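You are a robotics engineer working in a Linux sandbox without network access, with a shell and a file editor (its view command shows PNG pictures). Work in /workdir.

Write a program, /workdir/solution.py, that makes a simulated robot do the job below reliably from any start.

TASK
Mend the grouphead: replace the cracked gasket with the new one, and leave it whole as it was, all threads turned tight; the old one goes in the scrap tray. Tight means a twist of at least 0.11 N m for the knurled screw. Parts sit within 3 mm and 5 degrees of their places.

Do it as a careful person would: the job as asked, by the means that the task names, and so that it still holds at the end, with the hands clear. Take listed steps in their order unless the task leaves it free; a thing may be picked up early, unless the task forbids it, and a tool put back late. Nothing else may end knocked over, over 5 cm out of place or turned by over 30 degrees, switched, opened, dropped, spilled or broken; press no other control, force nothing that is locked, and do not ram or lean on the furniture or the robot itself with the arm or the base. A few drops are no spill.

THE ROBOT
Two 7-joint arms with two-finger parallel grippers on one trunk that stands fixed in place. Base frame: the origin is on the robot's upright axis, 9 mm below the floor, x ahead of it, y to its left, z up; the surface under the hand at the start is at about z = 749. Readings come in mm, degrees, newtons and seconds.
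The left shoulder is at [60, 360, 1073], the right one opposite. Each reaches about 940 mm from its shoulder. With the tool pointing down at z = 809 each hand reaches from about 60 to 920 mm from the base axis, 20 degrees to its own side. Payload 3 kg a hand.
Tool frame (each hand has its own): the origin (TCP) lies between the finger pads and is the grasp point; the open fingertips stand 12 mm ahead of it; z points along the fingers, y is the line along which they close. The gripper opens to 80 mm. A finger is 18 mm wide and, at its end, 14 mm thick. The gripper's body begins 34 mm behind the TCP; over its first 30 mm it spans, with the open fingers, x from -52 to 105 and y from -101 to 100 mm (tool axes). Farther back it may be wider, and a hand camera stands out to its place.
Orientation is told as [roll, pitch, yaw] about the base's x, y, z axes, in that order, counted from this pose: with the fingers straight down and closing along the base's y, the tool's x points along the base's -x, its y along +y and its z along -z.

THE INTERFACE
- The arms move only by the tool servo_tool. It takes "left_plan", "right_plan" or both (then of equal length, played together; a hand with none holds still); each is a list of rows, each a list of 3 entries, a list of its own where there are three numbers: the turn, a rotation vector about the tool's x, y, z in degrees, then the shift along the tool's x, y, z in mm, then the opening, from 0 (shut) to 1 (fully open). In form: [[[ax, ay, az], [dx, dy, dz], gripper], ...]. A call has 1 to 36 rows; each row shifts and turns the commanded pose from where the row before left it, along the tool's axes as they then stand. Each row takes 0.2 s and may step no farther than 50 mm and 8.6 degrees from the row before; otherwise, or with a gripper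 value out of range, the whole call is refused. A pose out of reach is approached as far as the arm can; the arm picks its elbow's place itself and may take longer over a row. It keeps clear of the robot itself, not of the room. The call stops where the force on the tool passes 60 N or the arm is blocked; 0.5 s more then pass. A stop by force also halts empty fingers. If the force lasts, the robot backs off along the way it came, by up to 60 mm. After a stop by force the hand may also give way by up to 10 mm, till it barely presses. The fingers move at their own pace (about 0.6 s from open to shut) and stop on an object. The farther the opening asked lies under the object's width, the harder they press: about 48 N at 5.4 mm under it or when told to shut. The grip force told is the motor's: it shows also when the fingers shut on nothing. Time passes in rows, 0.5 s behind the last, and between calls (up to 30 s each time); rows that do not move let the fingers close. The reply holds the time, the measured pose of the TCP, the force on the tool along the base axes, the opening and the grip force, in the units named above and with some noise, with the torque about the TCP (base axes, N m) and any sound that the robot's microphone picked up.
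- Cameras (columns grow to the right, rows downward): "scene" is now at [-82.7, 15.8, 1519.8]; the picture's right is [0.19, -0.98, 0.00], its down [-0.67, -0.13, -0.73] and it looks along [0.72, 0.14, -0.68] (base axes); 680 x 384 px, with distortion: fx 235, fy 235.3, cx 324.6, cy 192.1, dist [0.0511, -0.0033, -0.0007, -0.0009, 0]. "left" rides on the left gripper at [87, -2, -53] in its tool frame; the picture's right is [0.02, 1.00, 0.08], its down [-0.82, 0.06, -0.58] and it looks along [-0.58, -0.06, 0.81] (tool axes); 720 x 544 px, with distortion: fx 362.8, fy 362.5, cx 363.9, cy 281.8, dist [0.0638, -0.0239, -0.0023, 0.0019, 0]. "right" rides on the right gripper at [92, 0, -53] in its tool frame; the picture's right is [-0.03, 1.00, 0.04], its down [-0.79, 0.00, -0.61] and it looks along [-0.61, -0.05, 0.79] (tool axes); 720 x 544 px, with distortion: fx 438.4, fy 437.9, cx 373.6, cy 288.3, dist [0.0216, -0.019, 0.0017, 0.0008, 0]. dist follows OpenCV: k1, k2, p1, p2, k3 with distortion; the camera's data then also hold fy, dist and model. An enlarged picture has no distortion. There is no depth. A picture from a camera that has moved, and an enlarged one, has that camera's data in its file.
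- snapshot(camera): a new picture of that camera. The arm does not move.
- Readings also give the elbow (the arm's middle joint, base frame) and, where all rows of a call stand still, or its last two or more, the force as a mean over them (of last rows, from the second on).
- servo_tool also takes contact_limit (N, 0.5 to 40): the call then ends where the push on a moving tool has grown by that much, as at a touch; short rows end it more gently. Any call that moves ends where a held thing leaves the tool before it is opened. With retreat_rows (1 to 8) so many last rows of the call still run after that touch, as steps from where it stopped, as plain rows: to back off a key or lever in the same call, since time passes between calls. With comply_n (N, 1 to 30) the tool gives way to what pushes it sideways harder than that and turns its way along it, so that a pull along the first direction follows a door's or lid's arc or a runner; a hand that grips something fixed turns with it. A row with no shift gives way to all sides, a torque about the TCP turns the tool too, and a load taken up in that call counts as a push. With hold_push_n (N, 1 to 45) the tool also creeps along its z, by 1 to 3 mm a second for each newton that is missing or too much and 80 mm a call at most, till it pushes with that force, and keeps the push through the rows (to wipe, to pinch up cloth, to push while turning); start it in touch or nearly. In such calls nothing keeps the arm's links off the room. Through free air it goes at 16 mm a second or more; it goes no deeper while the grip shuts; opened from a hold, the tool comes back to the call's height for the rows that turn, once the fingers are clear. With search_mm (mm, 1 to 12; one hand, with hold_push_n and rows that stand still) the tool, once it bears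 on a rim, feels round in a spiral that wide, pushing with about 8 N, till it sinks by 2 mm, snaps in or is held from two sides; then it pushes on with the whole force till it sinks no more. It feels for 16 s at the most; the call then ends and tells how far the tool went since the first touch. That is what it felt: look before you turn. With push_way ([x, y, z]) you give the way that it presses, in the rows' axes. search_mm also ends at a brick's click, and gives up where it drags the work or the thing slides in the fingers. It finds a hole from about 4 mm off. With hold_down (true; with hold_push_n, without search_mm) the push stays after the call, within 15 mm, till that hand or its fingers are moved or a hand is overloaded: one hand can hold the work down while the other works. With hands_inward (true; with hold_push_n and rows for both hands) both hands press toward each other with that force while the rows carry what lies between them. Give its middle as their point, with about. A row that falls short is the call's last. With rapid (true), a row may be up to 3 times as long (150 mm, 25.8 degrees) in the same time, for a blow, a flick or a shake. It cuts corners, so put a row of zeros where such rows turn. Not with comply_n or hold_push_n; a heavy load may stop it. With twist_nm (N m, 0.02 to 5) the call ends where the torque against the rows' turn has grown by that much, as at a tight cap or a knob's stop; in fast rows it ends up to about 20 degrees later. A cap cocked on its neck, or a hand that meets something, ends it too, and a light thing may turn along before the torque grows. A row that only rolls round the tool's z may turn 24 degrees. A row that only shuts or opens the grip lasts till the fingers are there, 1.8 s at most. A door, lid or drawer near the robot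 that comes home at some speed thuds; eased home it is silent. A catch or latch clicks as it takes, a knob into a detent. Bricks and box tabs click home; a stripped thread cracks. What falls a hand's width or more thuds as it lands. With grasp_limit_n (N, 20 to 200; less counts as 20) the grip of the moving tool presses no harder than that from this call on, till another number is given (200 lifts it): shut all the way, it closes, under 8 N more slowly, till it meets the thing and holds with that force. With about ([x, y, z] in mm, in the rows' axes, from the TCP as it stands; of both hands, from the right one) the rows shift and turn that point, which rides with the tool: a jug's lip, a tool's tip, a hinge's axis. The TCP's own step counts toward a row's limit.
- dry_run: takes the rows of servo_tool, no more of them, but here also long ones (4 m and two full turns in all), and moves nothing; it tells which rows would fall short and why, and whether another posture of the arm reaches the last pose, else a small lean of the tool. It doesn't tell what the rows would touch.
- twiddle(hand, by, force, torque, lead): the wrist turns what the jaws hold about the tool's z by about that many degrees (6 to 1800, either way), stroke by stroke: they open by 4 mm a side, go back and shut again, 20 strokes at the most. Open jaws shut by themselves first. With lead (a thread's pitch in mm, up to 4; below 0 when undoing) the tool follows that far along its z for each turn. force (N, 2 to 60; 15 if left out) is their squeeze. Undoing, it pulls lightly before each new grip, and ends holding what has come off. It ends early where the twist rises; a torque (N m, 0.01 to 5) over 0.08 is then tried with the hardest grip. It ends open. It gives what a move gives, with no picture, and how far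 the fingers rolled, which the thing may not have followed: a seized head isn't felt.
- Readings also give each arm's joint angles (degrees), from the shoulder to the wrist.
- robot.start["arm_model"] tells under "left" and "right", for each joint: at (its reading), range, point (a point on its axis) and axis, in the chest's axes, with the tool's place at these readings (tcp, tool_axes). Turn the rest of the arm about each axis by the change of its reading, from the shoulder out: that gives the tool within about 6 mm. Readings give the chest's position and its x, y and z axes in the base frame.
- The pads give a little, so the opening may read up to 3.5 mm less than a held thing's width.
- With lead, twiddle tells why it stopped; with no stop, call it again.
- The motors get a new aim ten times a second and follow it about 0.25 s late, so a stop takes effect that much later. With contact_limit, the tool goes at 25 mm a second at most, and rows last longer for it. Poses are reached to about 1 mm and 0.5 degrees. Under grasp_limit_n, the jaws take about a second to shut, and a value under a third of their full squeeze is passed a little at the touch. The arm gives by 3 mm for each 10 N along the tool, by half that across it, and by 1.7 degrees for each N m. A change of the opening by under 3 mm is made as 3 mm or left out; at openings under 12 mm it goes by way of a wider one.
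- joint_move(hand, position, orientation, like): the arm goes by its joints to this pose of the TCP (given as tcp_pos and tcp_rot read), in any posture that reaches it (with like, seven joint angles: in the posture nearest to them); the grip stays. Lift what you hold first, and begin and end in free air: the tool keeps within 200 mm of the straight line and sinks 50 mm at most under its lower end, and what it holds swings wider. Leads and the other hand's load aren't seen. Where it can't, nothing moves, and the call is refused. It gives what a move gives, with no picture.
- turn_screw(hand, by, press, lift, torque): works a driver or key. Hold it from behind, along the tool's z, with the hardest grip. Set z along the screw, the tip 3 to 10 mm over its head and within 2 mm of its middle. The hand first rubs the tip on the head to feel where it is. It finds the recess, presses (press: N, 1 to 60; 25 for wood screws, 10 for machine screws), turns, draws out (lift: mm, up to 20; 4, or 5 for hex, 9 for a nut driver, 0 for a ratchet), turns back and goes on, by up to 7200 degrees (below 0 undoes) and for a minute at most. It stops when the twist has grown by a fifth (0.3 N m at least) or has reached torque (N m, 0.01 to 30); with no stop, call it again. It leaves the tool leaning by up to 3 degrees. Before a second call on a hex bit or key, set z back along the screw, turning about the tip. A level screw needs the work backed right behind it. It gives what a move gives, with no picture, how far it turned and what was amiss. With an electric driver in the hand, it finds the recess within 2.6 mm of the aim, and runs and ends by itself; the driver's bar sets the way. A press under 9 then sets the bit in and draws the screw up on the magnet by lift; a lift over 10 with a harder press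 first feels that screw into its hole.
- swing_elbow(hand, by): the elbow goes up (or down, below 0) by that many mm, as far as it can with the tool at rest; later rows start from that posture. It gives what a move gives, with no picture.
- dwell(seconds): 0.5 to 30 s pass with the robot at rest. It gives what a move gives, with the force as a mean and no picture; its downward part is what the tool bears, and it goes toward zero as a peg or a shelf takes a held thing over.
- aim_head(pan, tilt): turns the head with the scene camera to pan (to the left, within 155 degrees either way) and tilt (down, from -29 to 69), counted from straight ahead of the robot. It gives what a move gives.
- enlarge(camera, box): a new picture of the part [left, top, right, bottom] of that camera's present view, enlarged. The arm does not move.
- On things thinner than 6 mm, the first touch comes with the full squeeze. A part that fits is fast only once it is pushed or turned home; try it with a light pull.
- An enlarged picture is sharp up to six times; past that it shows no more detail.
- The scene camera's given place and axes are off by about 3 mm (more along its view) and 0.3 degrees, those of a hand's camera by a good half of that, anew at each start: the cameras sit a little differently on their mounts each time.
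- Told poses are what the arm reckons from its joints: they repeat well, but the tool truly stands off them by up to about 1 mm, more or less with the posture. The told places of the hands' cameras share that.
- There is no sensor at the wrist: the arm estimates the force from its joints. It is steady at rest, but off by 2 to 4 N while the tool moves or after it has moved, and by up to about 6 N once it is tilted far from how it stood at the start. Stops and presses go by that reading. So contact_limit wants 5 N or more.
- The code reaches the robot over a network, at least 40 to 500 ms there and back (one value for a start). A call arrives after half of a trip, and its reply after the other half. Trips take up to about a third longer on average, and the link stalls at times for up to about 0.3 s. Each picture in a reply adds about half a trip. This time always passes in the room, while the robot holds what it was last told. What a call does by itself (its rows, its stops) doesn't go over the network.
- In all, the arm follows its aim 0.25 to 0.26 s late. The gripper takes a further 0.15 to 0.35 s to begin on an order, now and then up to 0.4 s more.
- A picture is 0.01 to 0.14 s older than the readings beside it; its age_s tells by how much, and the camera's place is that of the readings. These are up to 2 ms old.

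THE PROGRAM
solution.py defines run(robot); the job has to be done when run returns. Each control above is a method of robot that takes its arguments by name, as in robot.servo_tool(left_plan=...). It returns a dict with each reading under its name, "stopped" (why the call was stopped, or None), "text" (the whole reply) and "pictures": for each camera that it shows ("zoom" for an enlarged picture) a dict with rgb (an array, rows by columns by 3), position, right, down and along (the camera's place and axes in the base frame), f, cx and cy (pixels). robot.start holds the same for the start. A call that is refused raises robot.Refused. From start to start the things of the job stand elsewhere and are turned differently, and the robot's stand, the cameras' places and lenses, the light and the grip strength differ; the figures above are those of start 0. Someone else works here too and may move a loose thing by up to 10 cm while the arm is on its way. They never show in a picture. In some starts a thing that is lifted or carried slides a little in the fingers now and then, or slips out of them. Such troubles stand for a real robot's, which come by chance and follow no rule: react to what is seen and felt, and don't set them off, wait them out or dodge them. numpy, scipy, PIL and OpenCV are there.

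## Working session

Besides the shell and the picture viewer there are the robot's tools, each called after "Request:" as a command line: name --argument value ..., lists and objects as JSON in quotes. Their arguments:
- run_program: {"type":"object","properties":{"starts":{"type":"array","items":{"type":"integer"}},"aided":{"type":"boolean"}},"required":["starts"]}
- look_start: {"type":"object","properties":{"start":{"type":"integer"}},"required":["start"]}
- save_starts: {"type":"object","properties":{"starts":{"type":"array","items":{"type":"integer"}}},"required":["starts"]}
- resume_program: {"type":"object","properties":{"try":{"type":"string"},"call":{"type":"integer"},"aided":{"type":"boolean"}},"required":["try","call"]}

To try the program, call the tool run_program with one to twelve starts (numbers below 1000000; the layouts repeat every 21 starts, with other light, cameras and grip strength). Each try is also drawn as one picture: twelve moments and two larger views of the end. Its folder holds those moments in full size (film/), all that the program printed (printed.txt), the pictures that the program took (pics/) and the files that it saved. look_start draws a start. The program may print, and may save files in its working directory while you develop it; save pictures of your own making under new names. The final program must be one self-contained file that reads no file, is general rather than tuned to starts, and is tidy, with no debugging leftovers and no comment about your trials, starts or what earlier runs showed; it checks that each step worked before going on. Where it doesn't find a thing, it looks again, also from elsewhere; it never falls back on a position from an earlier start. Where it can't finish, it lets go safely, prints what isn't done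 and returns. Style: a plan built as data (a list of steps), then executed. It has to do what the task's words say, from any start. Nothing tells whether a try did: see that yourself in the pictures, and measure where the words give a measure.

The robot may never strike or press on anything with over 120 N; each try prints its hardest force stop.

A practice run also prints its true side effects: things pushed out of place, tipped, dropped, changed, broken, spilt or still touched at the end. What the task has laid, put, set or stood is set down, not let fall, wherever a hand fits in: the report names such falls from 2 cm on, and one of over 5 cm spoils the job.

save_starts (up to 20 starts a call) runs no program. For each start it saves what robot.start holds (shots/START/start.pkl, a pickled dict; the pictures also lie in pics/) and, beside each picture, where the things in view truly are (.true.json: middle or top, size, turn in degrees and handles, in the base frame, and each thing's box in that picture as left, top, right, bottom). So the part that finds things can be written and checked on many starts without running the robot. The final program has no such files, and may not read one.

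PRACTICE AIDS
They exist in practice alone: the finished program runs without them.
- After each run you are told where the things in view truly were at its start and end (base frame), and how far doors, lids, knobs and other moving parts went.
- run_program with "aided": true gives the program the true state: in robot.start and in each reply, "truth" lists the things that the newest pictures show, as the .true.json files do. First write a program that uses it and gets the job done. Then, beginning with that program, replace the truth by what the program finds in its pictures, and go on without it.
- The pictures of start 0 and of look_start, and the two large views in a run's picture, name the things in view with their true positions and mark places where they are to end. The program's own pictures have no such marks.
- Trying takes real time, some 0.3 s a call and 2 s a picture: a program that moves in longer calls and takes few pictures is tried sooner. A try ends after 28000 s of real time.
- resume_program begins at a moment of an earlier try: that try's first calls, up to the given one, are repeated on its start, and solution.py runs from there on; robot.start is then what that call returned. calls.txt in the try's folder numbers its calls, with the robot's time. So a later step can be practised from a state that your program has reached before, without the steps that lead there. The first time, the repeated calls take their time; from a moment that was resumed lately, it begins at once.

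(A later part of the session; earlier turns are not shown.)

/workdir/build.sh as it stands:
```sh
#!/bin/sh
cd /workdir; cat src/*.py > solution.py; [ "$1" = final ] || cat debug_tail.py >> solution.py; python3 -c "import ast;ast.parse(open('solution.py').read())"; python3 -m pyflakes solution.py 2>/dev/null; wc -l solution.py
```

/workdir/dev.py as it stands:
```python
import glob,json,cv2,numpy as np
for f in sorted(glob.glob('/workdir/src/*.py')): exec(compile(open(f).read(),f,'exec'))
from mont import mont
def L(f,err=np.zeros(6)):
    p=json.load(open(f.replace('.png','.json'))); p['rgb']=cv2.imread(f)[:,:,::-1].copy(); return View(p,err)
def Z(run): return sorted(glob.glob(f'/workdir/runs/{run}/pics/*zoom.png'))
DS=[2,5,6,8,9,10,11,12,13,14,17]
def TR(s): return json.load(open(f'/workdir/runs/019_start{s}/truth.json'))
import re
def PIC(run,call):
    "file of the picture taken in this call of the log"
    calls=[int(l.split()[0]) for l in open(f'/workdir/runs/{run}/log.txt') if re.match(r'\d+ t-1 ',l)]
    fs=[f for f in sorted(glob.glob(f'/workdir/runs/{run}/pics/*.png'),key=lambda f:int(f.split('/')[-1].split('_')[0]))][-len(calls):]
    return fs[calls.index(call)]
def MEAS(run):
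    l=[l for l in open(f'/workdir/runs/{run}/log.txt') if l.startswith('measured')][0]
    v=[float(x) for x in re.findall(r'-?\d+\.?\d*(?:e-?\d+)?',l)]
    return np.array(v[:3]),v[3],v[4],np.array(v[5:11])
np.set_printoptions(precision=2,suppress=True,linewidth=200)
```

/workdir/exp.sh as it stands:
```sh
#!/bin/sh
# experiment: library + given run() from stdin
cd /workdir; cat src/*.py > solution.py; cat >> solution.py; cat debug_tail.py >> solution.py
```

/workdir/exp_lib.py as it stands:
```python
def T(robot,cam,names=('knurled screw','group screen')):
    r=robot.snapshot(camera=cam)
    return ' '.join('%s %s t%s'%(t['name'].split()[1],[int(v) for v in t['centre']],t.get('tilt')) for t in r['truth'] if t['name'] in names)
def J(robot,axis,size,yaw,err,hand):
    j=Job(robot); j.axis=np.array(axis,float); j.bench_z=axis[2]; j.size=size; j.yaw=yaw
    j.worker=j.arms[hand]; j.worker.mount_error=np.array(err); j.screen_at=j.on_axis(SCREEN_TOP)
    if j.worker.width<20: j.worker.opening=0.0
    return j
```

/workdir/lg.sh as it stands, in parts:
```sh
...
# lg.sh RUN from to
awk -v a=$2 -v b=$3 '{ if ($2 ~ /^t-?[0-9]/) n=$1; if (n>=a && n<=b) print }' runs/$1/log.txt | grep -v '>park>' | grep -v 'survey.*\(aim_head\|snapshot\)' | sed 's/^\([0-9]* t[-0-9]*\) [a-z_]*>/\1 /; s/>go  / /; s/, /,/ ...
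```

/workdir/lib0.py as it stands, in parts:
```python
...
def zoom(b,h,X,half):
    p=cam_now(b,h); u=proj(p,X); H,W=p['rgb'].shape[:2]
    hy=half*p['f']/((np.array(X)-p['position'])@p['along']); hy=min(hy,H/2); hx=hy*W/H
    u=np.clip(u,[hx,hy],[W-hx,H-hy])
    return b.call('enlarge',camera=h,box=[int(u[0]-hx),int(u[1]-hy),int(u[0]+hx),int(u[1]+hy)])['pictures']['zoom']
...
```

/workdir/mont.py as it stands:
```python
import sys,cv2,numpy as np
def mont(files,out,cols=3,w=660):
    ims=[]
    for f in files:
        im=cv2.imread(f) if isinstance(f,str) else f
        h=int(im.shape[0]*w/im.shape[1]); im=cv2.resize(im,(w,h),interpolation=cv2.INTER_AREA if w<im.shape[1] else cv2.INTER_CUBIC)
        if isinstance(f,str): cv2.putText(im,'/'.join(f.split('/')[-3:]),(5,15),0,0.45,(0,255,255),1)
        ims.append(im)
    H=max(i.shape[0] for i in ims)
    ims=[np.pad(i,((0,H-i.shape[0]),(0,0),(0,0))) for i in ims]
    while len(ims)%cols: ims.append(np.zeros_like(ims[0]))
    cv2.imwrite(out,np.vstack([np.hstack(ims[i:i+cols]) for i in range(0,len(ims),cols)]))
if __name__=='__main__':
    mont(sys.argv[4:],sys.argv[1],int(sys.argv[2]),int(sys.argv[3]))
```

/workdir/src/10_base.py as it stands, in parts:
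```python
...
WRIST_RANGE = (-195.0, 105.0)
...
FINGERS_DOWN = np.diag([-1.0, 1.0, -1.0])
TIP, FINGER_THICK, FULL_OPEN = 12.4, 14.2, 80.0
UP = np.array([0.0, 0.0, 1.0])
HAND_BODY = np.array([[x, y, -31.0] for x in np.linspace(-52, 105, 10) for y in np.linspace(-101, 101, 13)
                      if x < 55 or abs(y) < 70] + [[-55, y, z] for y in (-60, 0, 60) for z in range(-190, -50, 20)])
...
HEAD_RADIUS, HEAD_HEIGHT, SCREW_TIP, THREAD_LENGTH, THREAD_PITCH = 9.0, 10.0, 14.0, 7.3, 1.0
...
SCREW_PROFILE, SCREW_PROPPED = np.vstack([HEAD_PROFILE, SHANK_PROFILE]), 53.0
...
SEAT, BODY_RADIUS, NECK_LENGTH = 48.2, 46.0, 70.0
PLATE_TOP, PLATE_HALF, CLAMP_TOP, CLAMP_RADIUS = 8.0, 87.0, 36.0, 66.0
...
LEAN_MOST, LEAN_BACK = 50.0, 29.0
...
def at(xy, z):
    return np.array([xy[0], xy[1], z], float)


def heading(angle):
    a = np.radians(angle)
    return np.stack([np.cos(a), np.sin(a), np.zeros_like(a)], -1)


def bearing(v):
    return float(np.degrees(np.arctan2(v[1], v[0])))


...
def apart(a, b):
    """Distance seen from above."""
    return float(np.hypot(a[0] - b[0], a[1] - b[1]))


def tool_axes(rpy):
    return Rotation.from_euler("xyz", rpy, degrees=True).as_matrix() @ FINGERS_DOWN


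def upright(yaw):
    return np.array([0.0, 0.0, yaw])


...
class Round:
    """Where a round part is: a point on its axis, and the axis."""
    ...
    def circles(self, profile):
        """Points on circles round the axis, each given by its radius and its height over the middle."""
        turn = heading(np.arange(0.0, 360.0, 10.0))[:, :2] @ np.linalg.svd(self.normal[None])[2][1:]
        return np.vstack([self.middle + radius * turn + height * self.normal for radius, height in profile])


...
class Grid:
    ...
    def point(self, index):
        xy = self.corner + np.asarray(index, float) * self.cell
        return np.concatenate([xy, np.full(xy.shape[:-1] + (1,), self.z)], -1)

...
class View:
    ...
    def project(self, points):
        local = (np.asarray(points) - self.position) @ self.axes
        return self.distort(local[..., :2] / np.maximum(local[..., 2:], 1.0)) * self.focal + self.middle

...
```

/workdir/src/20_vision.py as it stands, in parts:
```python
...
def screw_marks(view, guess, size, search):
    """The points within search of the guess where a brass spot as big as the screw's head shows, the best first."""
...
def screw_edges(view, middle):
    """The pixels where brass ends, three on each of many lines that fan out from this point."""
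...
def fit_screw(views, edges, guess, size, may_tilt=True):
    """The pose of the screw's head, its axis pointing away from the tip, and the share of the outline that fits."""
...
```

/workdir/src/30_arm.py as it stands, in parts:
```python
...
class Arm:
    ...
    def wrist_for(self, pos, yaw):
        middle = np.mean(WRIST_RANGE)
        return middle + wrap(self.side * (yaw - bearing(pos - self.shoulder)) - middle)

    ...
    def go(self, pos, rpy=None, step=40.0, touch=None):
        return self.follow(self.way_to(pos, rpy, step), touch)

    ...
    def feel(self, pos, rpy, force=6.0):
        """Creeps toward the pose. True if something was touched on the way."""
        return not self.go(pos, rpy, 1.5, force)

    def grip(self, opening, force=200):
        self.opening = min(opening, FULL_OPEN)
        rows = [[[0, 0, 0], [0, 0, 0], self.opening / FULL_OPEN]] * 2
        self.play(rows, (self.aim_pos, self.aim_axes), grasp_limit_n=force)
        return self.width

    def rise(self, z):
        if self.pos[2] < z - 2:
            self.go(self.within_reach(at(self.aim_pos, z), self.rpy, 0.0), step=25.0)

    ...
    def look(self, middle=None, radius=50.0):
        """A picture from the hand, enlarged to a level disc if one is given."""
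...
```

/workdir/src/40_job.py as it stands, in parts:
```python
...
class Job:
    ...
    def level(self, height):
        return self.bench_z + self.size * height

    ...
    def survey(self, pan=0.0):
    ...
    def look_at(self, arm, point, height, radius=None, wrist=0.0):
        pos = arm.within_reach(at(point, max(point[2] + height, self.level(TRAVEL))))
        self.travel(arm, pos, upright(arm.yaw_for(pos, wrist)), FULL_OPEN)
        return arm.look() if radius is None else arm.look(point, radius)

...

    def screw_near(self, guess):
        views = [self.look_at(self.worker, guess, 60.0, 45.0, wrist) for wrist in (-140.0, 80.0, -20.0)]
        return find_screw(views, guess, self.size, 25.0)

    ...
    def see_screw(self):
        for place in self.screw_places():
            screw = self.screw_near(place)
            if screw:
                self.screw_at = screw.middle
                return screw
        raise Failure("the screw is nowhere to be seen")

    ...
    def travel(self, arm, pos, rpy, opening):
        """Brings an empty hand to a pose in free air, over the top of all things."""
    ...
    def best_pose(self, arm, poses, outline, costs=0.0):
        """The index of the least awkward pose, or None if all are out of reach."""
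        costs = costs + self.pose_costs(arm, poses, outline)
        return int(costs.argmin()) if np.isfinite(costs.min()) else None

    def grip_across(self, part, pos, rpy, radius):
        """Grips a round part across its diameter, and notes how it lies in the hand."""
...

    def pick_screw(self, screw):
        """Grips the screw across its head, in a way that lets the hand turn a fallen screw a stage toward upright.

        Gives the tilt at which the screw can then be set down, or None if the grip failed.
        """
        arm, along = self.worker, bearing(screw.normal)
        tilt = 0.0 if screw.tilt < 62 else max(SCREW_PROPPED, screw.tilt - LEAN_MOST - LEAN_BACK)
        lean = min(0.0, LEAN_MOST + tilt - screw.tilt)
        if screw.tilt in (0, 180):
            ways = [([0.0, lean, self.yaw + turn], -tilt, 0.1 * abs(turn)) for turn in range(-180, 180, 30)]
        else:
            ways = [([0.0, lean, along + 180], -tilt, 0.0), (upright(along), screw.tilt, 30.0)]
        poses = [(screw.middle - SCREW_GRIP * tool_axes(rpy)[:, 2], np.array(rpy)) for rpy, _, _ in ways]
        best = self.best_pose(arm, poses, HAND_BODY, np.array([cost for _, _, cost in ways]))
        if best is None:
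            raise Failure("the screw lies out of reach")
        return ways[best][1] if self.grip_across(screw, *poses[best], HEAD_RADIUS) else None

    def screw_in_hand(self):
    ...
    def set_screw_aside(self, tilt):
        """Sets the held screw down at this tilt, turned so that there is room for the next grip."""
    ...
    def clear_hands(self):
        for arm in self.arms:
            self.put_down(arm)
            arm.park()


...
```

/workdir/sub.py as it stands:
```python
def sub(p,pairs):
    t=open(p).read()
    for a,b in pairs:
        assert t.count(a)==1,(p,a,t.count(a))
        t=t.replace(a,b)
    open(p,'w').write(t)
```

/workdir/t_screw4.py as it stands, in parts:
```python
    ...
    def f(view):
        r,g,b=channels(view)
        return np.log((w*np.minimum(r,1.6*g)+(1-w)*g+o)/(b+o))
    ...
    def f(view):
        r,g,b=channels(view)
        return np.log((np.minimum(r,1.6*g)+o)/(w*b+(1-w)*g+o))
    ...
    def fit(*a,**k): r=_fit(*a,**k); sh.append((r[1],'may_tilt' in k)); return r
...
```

```bash
cd /workdir && (cat exp_lib.py; cat <<'E'
def drag_screw(self, screw):
    arm, points = self.worker, screw.circles(self.size * SCREW_PROFILE)
    top = points[points[:, 2] > points[:, 2].max() - 0.5].mean(0)
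    outward = bearing(screw.middle - self.axis)
    ways = [(outward + turn, lean) for turn in (0.0, 35.0, -35.0, 70.0, -70.0) for lean in (LEAN_BACK, -LEAN_BACK)]
    rpys = [np.array([0.0, lean, way + 180.0 * (lean < 0)]) for way, lean in ways]
    poses = [(top - tool_axes(rpy) @ [-9.0 * np.sign(rpy[1]), 0.0, TIP], rpy) for rpy in rpys]
    best = self.best_pose(arm, poses, HAND_BODY, np.array([0.5 * abs(way - outward) for way, _ in ways]))
    (pos, rpy), way = poses[best], ways[best][0]
    print('Stopped? drag', top, pos, rpy)
    for aside in (9.0, -9.0):
        aim = pos + aside * heading(way + 90.0) - 1.5 * heading(way)
        self.travel(arm, aim - 25 * tool_axes(rpy)[:, 2] + 3 * UP, rpy, 0.5)
        if arm.go(aim + 3 * UP, rpy, 2.0, 5.0):
            arm.feel(aim - 6 * UP, rpy, 5.0)
            arm.go(arm.pos - 1.5 * UP, rpy, 1.0)
            arm.go(arm.aim_pos + 40 * heading(way), rpy, 3.0, 15.0)
            return
def run(robot):
    j=J(robot,[789.83,-77.15,747.4],1.0133,3.0,[-0.6,-1.09,4.01,-0.07,0.02,0.01],1)
    j.screw_at=np.array([734.,-105,761])
    j.survey(); s=j.see_screw()
    j.pick_screw(s); j.pick_screw(s)
    drag_screw(j,s)
    j.worker.look()
    j.see_screw()
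    print('Done: clear test')
E
) | ./exp.sh
```

```text
(no output)
```

Request:
resume_program --try "066_start81005" --call 299

```text
start 81005: the program ran to its end; ended at 853 s after 40 calls; force stops 0; side effects: none; picture: runs/067_start81005/film.png
truly, at the start (base frame, mm): new gasket middle [903.0, -219.0, 752.0], turned -131.0 degrees; group screen middle [790.0, -77.0, 813.0], turned -87.0 degrees; knurled screw middle [790.0, -77.0, 821.0], turned -87.0 degrees; cracked gasket middle [790.0, -77.0, 800.0], turned -87.0 degrees; scrap tray top [773.0, 160.0, 751.0], turned -98.0 degrees; screw holder middle [741.0, -265.0, 773.0], turned 111.0 degrees; returned grouphead middle [816.0, -76.0, 787.0], turned -87.0 degrees; scrap tray middle [773.0, 160.0, 760.0], turned -98.0 degrees
truly, at the end (base frame, mm): new gasket middle [790.0, -77.0, 800.0], turned -148.0 degrees; group screen middle [791.0, -76.0, 813.0], turned -87.0 degrees; knurled screw middle [734.0, -105.0, 765.0], turned 116.0 degrees; cracked gasket middle [772.0, 157.0, 755.0], turned -90.0 degrees; scrap tray top [773.0, 160.0, 751.0], turned -98.0 degrees; returned grouphead middle [816.0, -75.0, 787.0], turned -87.0 degrees; screw holder middle [741.0, -265.0, 773.0], turned 111.0 degrees; scrap tray middle [773.0, 160.0, 760.0], turned -98.0 degrees; leaflet middle [1119.0, -9.0, 872.0], turned -82.0 degrees
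Stopped? drag
Done: clear test
```

```bash
cd /workdir && grep -E "pick_screw|drag|find_screw" runs/067_start81005/log.txt | sed 's/, /,/g; s/stopped in //; s/ (right hand)//' | cut -c1-175; python3 mont.py m.png 2 640 $(ls runs/067_start81005/pics/*right.png | sort -t/ -k4 -n | tail -1) $(ls runs/066_start81005/pics/*right.png | sort -t/ -k4 -n | sed -n 3p)
```

```text
= find_screw R([ 734.25 -105.08  762.04] t36.0 b-124)
15 t796 pick_screw>grip_across>travel>go  r [734.8,-104.3,875.6] [-0.1,0.1,55.6] w79.7 F[1.7,1.1,0.2] M-0.14 e1247  
16 t798 pick_screw>grip_across>travel>grip  r [734.8,-104.5,875.5] [-0.1,0.1,55.5] w30.7 F[1.9,0.9,0.3] M-0.16 e1247  
17 t803 pick_screw>grip_across>travel>go  r [734.2,-105.2,796.2] [0.2,-0.3,55.2] w30.7 F[0.8,-2.7,-1.0] M-0.06 e1208  
18 t804 pick_screw>grip_across>go  r [734.1,-105.3,793.2] [0.2,-0.3,55.3] w30.7 F[1.2,-0.7,-1.7] M-0.22 e1206 row 3: TOUCH 
19 t806 pick_screw>grip_across>grip  r [734.2,-105.3,793.3] [0.2,-0.3,55.3] w30.7 F[0.8,-0.5,-1.1] M-0.22 e1206  
= pick_screw None
20 t806 pick_screw>grip_across>travel>rise>go  r [734.1,-105.0,795.0] [0.2,-0.3,55.3] w30.7 F[0.9,-0.4,-2.6] M-0.30 e1207  
21 t808 pick_screw>grip_across>go  r [734.1,-105.2,793.6] [0.1,-0.3,55.3] w30.7 F[-1.1,-2.2,-1.6] M-0.23 e1207 row 3: TOUCH 
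22 t809 pick_screw>grip_across>grip  r [734.1,-105.2,793.6] [0.1,-0.3,55.3] w30.7 F[-1.4,-2.1,-1.2] M-0.24 e1207  
= pick_screw None
Stopped? drag [ 736.23 -101.6   770.75] [ 737.89 -100.77  785.96] [   0.     29.   -153.32]
23 t811 drag_screw>travel>rise>go  r [734.3,-103.5,873.3] [0.2,-0.2,55.5] w30.7 F[3.1,0.3,-1.8] M-0.11 e1246  
24 t817 drag_screw>travel>go  r [732.9,-112.4,875.1] [0.3,29.0,-152.5] w30.7 F[0.6,0.5,-2.8] M-0.14 e1268  
25 t818 drag_screw>travel>grip  r [732.9,-112.3,874.9] [0.2,29.0,-152.7] w0.0 F[0.8,0.7,-2.6] M-0.13 e1268  
26 t822 drag_screw>travel>go  r [732.6,-113.0,810.8] [0.2,29.0,-153.2] w0.0 F[0.1,1.9,-0.3] M-0.12 e1233  
27 t825 drag_screw>go  r [739.6,-109.8,796.4] [0.2,29.0,-153.2] w0.0 F[1.9,1.5,-1.1] M-0.11 e1218 row 12: TOUCH 
28 t826 drag_screw>travel>rise>go  r [739.8,-109.4,873.8] [0.3,28.9,-153.2] w0.0 F[2.6,1.5,-1.3] M0.00 e1263  
29 t827 drag_screw>travel>go  r [724.5,-97.0,874.0] [0.3,29.0,-153.2] w0.0 F[2.2,2.7,-2.3] M-0.19 e1270  
30 t831 drag_screw>travel>go  r [724.6,-97.4,811.2] [0.3,29.0,-153.2] w0.0 F[2.5,1.1,-0.1] M-0.02 e1234  
31 t833 drag_screw>go  r [730.9,-93.7,798.6] [-0.3,29.1,-153.4] w0.0 F[1.9,0.2,-0.4] M-0.19 e1221 row 10: TOUCH 
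= find_screw R([ 734.22 -105.02  761.73] t36.2 b-126)
```

View /workdir/m.png

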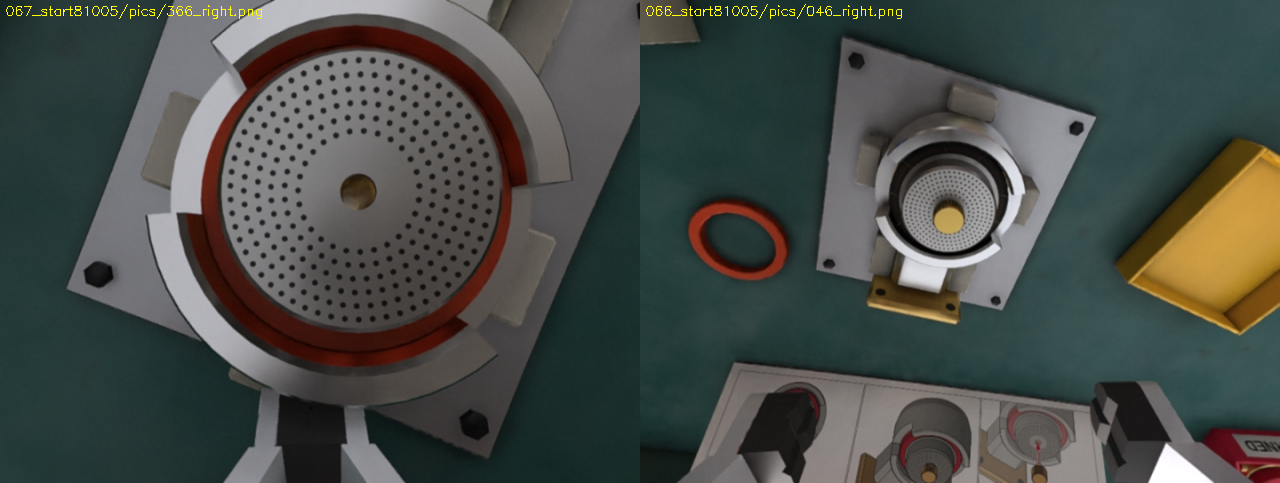

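```bash
cd /workdir && grep -c drag_screw src/40_job.py; python3 - <<'E'
from sub import sub
sub('src/10_base.py',[('''TIP, FINGER_THICK, FULL_OPEN = 12.4, 14.2, 80.0''','''TIP, FINGER_THICK, FINGER_WIDE, FULL_OPEN = 12.4, 14.2, 18.0, 80.0''')])
sub('src/40_job.py',[('''    def screw_near(self, guess):
        views = [self.look_at(self.worker, guess, 60.0, 45.0, wrist) for wrist in (-140.0, 80.0, -20.0)]
''','''    def beside_body(self, point):
        return point[2] < self.level(CLAMP_TOP) and apart(point, self.axis) < self.size * BODY_RADIUS + 50

    def screw_near(self, guess):
        """Looks from three sides, none of them across the grouphead."""
        wrists = (-140.0, 80.0, -20.0)
        if self.beside_body(guess):
            yaws = bearing(self.axis - guess) + np.array([-55.0, 0.0, 55.0])
            wrists = np.clip(self.worker.wrist_for(guess, yaws), *WRIST_RANGE)
        views = [self.look_at(self.worker, guess, 60.0, 45.0, wrist) for wrist in wrists]
'''),
('''    def pick_screw(self, screw):
''','''    def drag_screw_out(self, screw):
        """Draws the screw away from the grouphead's body, under the lower edge of the leaning fingertips."""
        arm, outward, poses = self.worker, bearing(screw.middle - self.axis), []
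        for lean, yaw in ((40.0, outward), (-LEAN_BACK, outward + 180.0)):
            rpy = np.array([0.0, lean, yaw])
            nearest = self.size * BODY_RADIUS + FINGER_WIDE * np.cos(np.radians(lean)) + 1.0
            edge = at(self.axis + max(apart(screw.middle, self.axis) - 1.5, nearest) * heading(outward),
                      screw.middle[2] + self.size * SCREW_TIP + 3.0)
            poses.append((edge - tool_axes(rpy) @ [-np.sign(lean) * FINGER_WIDE / 2, 0.0, TIP], rpy))
        pos, rpy = poses[self.best_pose(arm, poses, HAND_BODY) or 0]
        for aim in pos + HEAD_RADIUS * heading(outward + np.array([90.0, -90.0])):
            before = aim - 25 * tool_axes(rpy)[:, 2]
            self.travel(arm, before, rpy, 3.0)
            if arm.go(aim, rpy, 2.0, 5.0) and arm.feel(aim - 16 * UP, rpy, 5.0):
                arm.go(arm.pos - 1.5 * UP, rpy, 1.0)
                arm.go(arm.aim_pos + 45 * heading(outward), rpy, 3.0, 15.0)
                return
            arm.go(before, rpy, 5.0)

    def pick_screw(self, screw):
'''),
('''        return ways[best][1] if self.grip_across(screw, *poses[best], HEAD_RADIUS) else None
''','''        if self.grip_across(screw, *poses[best], HEAD_RADIUS):
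            return ways[best][1]
        if self.beside_body(screw.middle):
            self.drag_screw_out(screw)
        return None
''')])
E
(cat exp_lib.py; cat <<'E'
def run(robot):
    j=J(robot,[789.83,-77.15,747.4],1.0133,3.0,[-0.6,-1.09,4.01,-0.07,0.02,0.01],1)
    j.screw_at=np.array([734.,-105,761])
    for _ in range(3):
        j.survey(); s=j.see_screw()
        t=j.pick_screw(s)
        if t is not None:
            j.set_screw_aside(t); break
    j.see_screw()
    print('Done: clear test')
E
) | ./exp.sh
```

```text
0
```

Request:
resume_program --try "066_start81005" --call 299

```text
start 81005: the program ran to its end; ended at 983 s after 94 calls; force stops 0; side effects: none; picture: runs/068_start81005/film.png
truly, at the start (base frame, mm): new gasket middle [903.0, -219.0, 752.0], turned -131.0 degrees; group screen middle [790.0, -77.0, 813.0], turned -87.0 degrees; knurled screw middle [790.0, -77.0, 821.0], turned -87.0 degrees; cracked gasket middle [790.0, -77.0, 800.0], turned -87.0 degrees; scrap tray top [773.0, 160.0, 751.0], turned -98.0 degrees; screw holder middle [741.0, -265.0, 773.0], turned 111.0 degrees; returned grouphead middle [816.0, -76.0, 787.0], turned -87.0 degrees; scrap tray middle [773.0, 160.0, 760.0], turned -98.0 degrees
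truly, at the end (base frame, mm): new gasket middle [790.0, -77.0, 800.0], turned -148.0 degrees; group screen middle [789.0, -76.0, 813.0], turned -87.0 degrees; knurled screw middle [640.0, -223.0, 756.0], turned -123.0 degrees; cracked gasket middle [772.0, 157.0, 755.0], turned -90.0 degrees; scrap tray top [773.0, 160.0, 751.0], turned -98.0 degrees; screw holder middle [741.0, -265.0, 773.0], turned 111.0 degrees; returned grouphead middle [816.0, -75.0, 787.0], turned -87.0 degrees; scrap tray middle [773.0, 160.0, 760.0], turned -98.0 degrees
Done: clear test
```

```bash
cd /workdir && grep -E "pick_screw>grip_across>go|= pick_screw|drag_screw_out>(go|feel)|find_screw" runs/068_start81005/log.txt | sed 's/, /,/g; s/stopped in //; s/ (right hand)//; s/pick_screw>//' | cut -c1-175
```

```text
= find_screw R([ 734.63 -104.82  760.64] t180.0 b-180)
18 t798 grip_across>go  r [718.7,-105.1,791.4] [0.3,-29.1,2.9] w30.7 F[0.7,0.0,-0.7] M-0.09 e1230 row 2: TOUCH 
25 t819 drag_screw_out>go  r [737.2,-113.7,793.5] [0.0,39.9,-153.4] w3.4 F[1.2,1.4,-1.2] M-0.14 e1198  
26 t821 drag_screw_out>feel>go  r [737.8,-113.8,790.1] [0.0,39.9,-153.4] w3.4 F[1.7,1.9,-0.7] M-0.10 e1195 row 6: TOUCH 
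27 t822 drag_screw_out>go  r [738.0,-113.8,790.1] [0.0,40.0,-153.5] w3.4 F[2.4,1.7,1.4] M-0.10 e1195  
28 t826 drag_screw_out>go  r [698.0,-133.5,787.9] [0.0,39.9,-153.4] w3.4 F[2.7,1.7,-1.3] M0.01 e1215  
= pick_screw None
= find_screw R([ 712.28 -114.92  756.42] t85.2 b8)
45 t867 grip_across>go  r [712.2,-114.1,770.5] [-0.1,0.5,-172.0] w31.7 F[-0.1,2.9,0.2] M-0.08 e1198 row 8: TOUCH 
51 t881 drag_screw_out>go  r [716.5,-123.0,789.5] [0.0,40.1,-153.9] w3.1 F[0.9,1.0,-1.8] M-0.19 e1213  
52 t884 drag_screw_out>feel>go  r [716.3,-123.4,780.0] [0.0,40.1,-153.9] w3.1 F[0.9,2.7,-0.8] M-0.20 e1205 row 9: TOUCH 
53 t885 drag_screw_out>go  r [716.5,-123.4,780.0] [0.0,40.2,-153.9] w3.1 F[0.9,2.3,3.0] M-0.20 e1205  
54 t888 drag_screw_out>go  r [677.0,-142.3,780.1] [0.1,40.0,-154.2] w3.1 F[1.9,-0.8,2.5] M0.02 e1220  
= pick_screw None
= find_screw None
= find_screw R([ 672.19 -134.31  756.61] t89.0 b10)
79 t950 grip_across>go  r [671.6,-133.8,766.3] [0.1,0.0,9.7] w31.7 F[1.2,1.9,-0.4] M-0.08 e1243  
= pick_screw 88.97
= find_screw R([ 635.88 -220.74  756.07] t145.5 b174)
```

```bash
cd /workdir && python3 - <<'E'
exec(open('dev.py').read())
fs=sorted(glob.glob('runs/068_start81005/pics/*zoom.png'),key=lambda f:int(f.split('/')[-1].split('_')[0]))[-3:]
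err=np.array([-0.6,-1.09,4.01,-0.07,0.02,0.01]); size=1.0133
views=[L(f,err) for f in fs]; guess=np.array([636.,-221,756])
marks = [screw_marks(view, guess, size, 25.)[:1] for view in views]
sights = [(view.position, mark[0] - view.position) for view, mark in zip(views, marks) if mark]
across = [np.eye(3) - np.outer(ray, ray) / (ray @ ray) for _, ray in sights]
middle = np.linalg.solve(sum(across), sum(flat @ eye for flat, (eye, _) in zip(across, sights)))
edges = [screw_edges(view, middle) for view in views]
for n in [UP, -UP] + list(0.95 * heading(np.arange(0.0, 360.0, 45.0)) + 0.3 * UP):
    s,sh=fit_screw(views, edges, Round(middle, n), size); print(s.middle,round(s.tilt),round(bearing(s.normal)),round(sh,2))
out=[]
for v,e in zip(views,edges):
    im=np.clip(v.rgb[:,:,::-1]*1.8,0,255).astype(np.uint8).copy()
    for p in e[:,0]: cv2.circle(im,(int(p[0]),int(p[1])),1,(0,0,255),-1)
    c=v.project(middle).astype(int); out.append(cv2.resize(im[max(c[1]-130,0):c[1]+130,c[0]-130:c[0]+130],(420,420)))
cv2.imwrite('m.png',np.hstack(out))
E
```

```text
[ 635.97 -220.89  756.12] 30 -26 0.57
[ 635.94 -220.79  755.96] 145 174 0.69
[ 637.66 -221.26  756.85] 72 -5 0.44
[ 638.54 -221.2   759.05] 70 42 0.41
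[ 638.87 -221.8   761.31] 53 59 0.38
[ 638.93 -221.64  763.29] 77 135 0.42
[ 638.64 -222.87  764.72] 76 170 0.41
[ 637.61 -223.56  760.8 ] 62 -120 0.44
[ 636.91 -222.03  757.11] 77 -76 0.41
[ 636.9  -221.36  756.77] 74 -36 0.57
```

View /workdir/m.png

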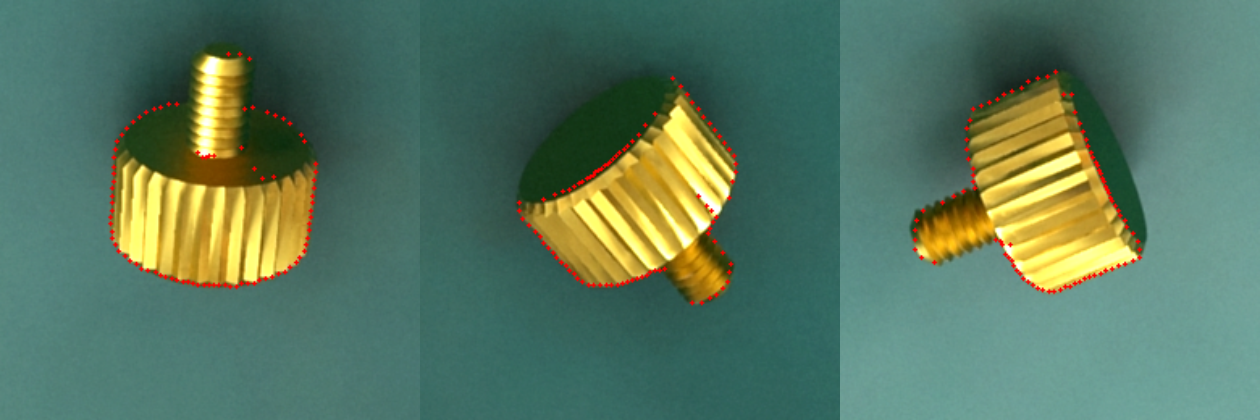

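```bash
cd /workdir && python3 - <<'E'
exec(open('dev.py').read())
import time
fs=sorted(glob.glob('runs/068_start81005/pics/*zoom.png'),key=lambda f:int(f.split('/')[-1].split('_')[0]))[-3:]
err=np.array([-0.6,-1.09,4.01,-0.07,0.02,0.01]); size=1.0133
views=[L(f,err) for f in fs]; guess=np.array([636.,-221,756])
marks = [screw_marks(view, guess, size, 25.)[:1] for view in views]
sights = [(view.position, mark[0] - view.position) for view, mark in zip(views, marks) if mark]
across = [np.eye(3) - np.outer(ray, ray) / (ray @ ray) for _, ray in sights]
print(np.linalg.solve(sum(across), sum(flat @ eye for flat, (eye, _) in zip(across, sights))),marks)
middle=np.array([635.94,-220.79,755.96])
edges = [screw_edges(view, middle) for view in views]
t=time.process_time()
for n in [UP, -UP] + list(0.95 * heading(np.arange(0.0, 360.0, 45.0)) + 0.3 * UP):
    s,sh=fit_screw(views, edges, Round(middle, n), size); print(s.middle,round(s.tilt),round(bearing(s.normal)),round(sh,2))
print(time.process_time()-t)
E
cat t_screw4.py
```

```text
[ 636.66 -221.02  761.06] [[array([ 634.5, -219.5,  756. ])], [array([ 637.5, -224. ,  756. ])], [array([ 639. , -219.5,  756. ])]]
[ 636.27 -220.73  756.17] 27 -36 0.56
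[ 635.89 -220.78  756.01] 147 171 0.69
[ 637.68 -221.21  756.88] 72 0 0.39
[ 637.   -220.45  757.66] 65 41 0.39
[ 636.1  -221.14  757.79] 111 88 0.41
[ 635.72 -220.56  756.02] 96 147 0.83
[ 635.72 -220.56  756.02] 96 147 0.83
[ 636.91 -221.51  757.99] 47 -112 0.39
[ 636.13 -221.39  757.49] 70 -91 0.4
[ 636.77 -221.24  756.8 ] 74 -32 0.63
3.343076183
import os; os.environ['OMP_NUM_THREADS']=os.environ['OPENBLAS_NUM_THREADS']='1'
from dev import *
import sys,dev,pickle
from multiprocessing import Pool
cv2.setNumThreads(1)
def mk(w,o):
    def f(view):
        r,g,b=channels(view)
        return np.log((w*np.minimum(r,1.6*g)+(1-w)*g+o)/(b+o))
    return f
def mk2(w,o):
    def f(view):
        r,g,b=channels(view)
        return np.log((np.minimum(r,1.6*g)+o)/(w*b+(1-w)*g+o))
    return f
V={'cur':dev.brassiness,'w.7':mk(.7,6),'w1':mk(1,6),'w1o15':mk(1,15),'g.3':mk2(.7,10)}
_fit=dev.fit_screw
def job(a):
    name,(run,cs,old,guess)=a
    dev.brassiness=V[name]; sh=[]
    def fit(*a,**k): r=_fit(*a,**k); sh.append((r[1],'may_tilt' in k)); return r
    dev.fit_screw=fit
    ax,size,yaw,err=MEAS(run); views=[L(PIC(run,c),err) for c in cs]
    s=dev.find_screw(views,guess,size,25.0)
    share=0 if not sh else sh[-1][0] if sh[-1][1] else max(sh)[0]
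    if s is None: return (run,cs[0],share,None,None)
    h=(s.middle[2]-ax[2])/size
    exp={0:14,52:9.7,90:8.6,180:5}; k=min(exp,key=lambda k:abs(k-s.tilt))
    return (run,cs[0],share,s.tilt-k,h-exp[k])
A=[]
for d in sorted(sum([glob.glob(f'runs/{r}_*') for r in sys.argv[2:]],[])):
    run=d[5:]; cs=[]; z=MEAS(run)[0][2]; n=0
    for l in open(d+'/log.txt'):
        m=re.search(r' [lr] \[([^]]*)\] \[([^]]*)\]',l)
        if m: pos=np.array(eval(m[1]))
        if 'screw_near>look_at>look' in l: cs.append(int(l.split()[0]))
        if l.startswith('= find_screw'):
            old='None' not in l
            if ' t0.0' in l:
                n+=1
                if n>1: continue
            A.append((run,cs[-3:],old,at(pos,z+12)))
with Pool(2) as p:
  for name in sys.argv[1].split(','):
    R=p.map(job,[(name,a) for a in A]); F=[r for r in R if r[3] is not None]
    print(name,len(A),'found',len(F),'share',np.percentile([r[2] for r in F],[0,5,25,50]),'dh',np.percentile([abs(r[4]) for r in F],[50,95,100]))
    print('  lost',[(r[0][-3:],r[1],round(r[2],2)) for r,a in zip(R,A) if a[2] and r[3] is None])
    print('  new',[(r[0][-3:],r[1],round(r[2],2)) for r,a in zip(R,A) if not a[2] and r[3] is not None])
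    print('  odd',[(r[0][-3:],r[1],round(r[2],2),round(r[3]),round(float(r[4]),1)) for r in F if abs(r[3])>4 or abs(r[4])>1.2],flush=True)
```

```bash
cd /workdir && python3 - <<'E'
from sub import sub
sub('src/20_vision.py',[('''    edges = [screw_edges(view, middle) for view in views]
    normals = [UP, -UP] + list(0.95 * heading(np.arange(0.0, 360.0, 45.0)) + 0.3 * UP)
    fits = [fit_screw(views, edges, Round(middle, normal), size) for normal in normals]
    screw, share = max(fits, key=lambda fit: fit[1])
''','''    normals, fits = [UP, -UP] + list(0.95 * heading(np.arange(0.0, 360.0, 45.0)) + 0.3 * UP), []
    for _ in range(2):
        edges = [screw_edges(view, middle) for view in views]
        fits += [fit_screw(views, edges, Round(middle, normal), size) for normal in normals]
        screw, share = max(fits, key=lambda fit: fit[1])
        middle = screw.middle
''')])
sub('src/40_job.py',[('''                arm.go(arm.aim_pos + 45 * heading(outward), rpy, 3.0, 15.0)
''','''                arm.go(arm.aim_pos + 45 * heading(outward), rpy, 3.0, 15.0)
                self.screw_at = at(screw.middle + 30 * heading(outward), self.level(HEAD_RADIUS))
''')])
E
timeout 570 python3 t_screw4.py cur 060 061 063 065
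```

```text
cur 74 found 72 share [0.8  0.88 0.96 0.98] dh [0.39 0.82 1.24]
  lost []
  new [('401', 744, 0.92)]
  odd [('401', 81, 0.8, 7, 0.2), ('401', 314, 0.86, 6, -0.7), ('402', 80, 0.96, 0, -1.2)]
```

```bash
cd /workdir && grep -h measured runs/065_start61002/log.txt; grep -m1 "refit_screw>survey " runs/065_start61002/log.txt | cut -c1-60; grep "= find_screw" runs/065_start61002/log.txt | tail -1; python3 - <<'E' > /tmp/exp.py
exec(open('/workdir/dev.py').read())
ax,size,yaw,err=MEAS('065_start61002')
s=[l for l in open('/workdir/runs/065_start61002/log.txt') if l.startswith('= find_screw')][-1]
p=[float(x) for x in re.findall(r'-?\d+\.?\d*',s)[:3]]
print(open('/workdir/exp_lib.py').read())
print(f'''
def run(robot):
    j=J(robot,{ax.tolist()},{size},{yaw},{err.tolist()},0)
    j.worker.opening=j.worker.width
    j.screw_at=np.array({p}); a=j.worker
    for r,b in ((61,140),(61,222),(74,180),(61,240),(61,60),(0,0)):
        for n in range(6):
            j.survey(); s=j.see_screw()
            print('Stopped? seen r%.0f b%.0f h%.0f t%.0f'%(apart(s.middle,j.axis),bearing(s.middle-j.axis)-j.yaw,s.middle[2]-j.bench_z,s.tilt))
            t=j.pick_screw(s)
            if t is not None: break
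        else:
            print('Stopped: not picked'); return
        print('Stopped? picked')
        if r==0: break
        p=j.axis+r*heading(j.yaw+b)
        a.rise(j.level(110)); a.go(at(p,j.level(110)),upright(j.yaw+b+180)); a.go(at(p,j.level(72)),None,5.0,6.0)
        a.grip(30.); j.screw_at=at(p,j.level(9)); a.rise(j.level(120))
    j.set_screw_aside(t); j.clear_hands()
    print('Done: clear test')
''')
E
./exp.sh < /tmp/exp.py
```

```text
measured [765.71   4.73 740.52] 1.0705027424969762 -6.5 [-1.16 -0.27 -4.97  0.19 -0.17 -0.16]
242 t676 refit_screw>survey aim_head 
= find_screw R([643.62 146.59 755.39] t0.0 b0)
```

Request:
resume_program --try "065_start61002" --call 241

```text
start 61002: the program ran to its end; ended at 1316 s after 253 calls; force stops 0; side effects: none; picture: runs/069_start61002/film.png
truly, at the start (base frame, mm): new gasket middle [774.0, -209.0, 745.0], turned 3.0 degrees; group screen middle [766.0, 5.0, 810.0], turned -97.0 degrees; knurled screw middle [766.0, 5.0, 818.0], turned -97.0 degrees; cracked gasket middle [766.0, 5.0, 797.0], turned -97.0 degrees; scrap tray top [759.0, 258.0, 745.0], turned -113.0 degrees; screw holder middle [608.0, -163.0, 749.0], turned -154.0 degrees; scrap tray middle [759.0, 258.0, 755.0], turned -113.0 degrees; returned grouphead middle [794.0, 2.0, 783.0], turned -97.0 degrees
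truly, at the end (base frame, mm): new gasket middle [767.0, 5.0, 797.0], turned -61.0 degrees; group screen middle [767.0, 4.0, 810.0], turned -97.0 degrees; knurled screw middle [652.0, 154.0, 750.0], turned -65.0 degrees; cracked gasket middle [761.0, 254.0, 749.0], turned -69.0 degrees; scrap tray top [759.0, 258.0, 745.0], turned -113.0 degrees
Stopped? seen r187 b137 h15 t0
Stopped? picked
Stopped? seen r61 b139 h23 t0
Stopped? seen r61 b139 h23 t0
Stopped? seen r71 b140 h19 t52
Stopped? picked
Stopped? seen r69 b-138 h18 t90
Stopped? seen r121 b-140 h6 t180
Stopped? picked
Stopped? seen r160 b157 h9 t89
Stopped? picked
Stopped? seen r96 b-126 h13 t180
Stopped? picked
Stopped? seen r154 b71 h6 t180
Stopped? picked
Done: clear test
```

```bash
cd /workdir && ./build.sh final && awk 'length>120{print FNR": "length}' solution.py; grep -nE "print\(|open\(|truth|_run" solution.py | cut -c1-130; cp solution.py old/sol_070_final.py
```

```text
1519 solution.py
695:            print(f"A part slipped out of the {self.name} hand.")
1516:            print(f"Stopped: {trouble}. Not done: {'; '.join(name for name, _ in PLAN[number:])}.")
1519:        print(f"Done: {name}.")
```

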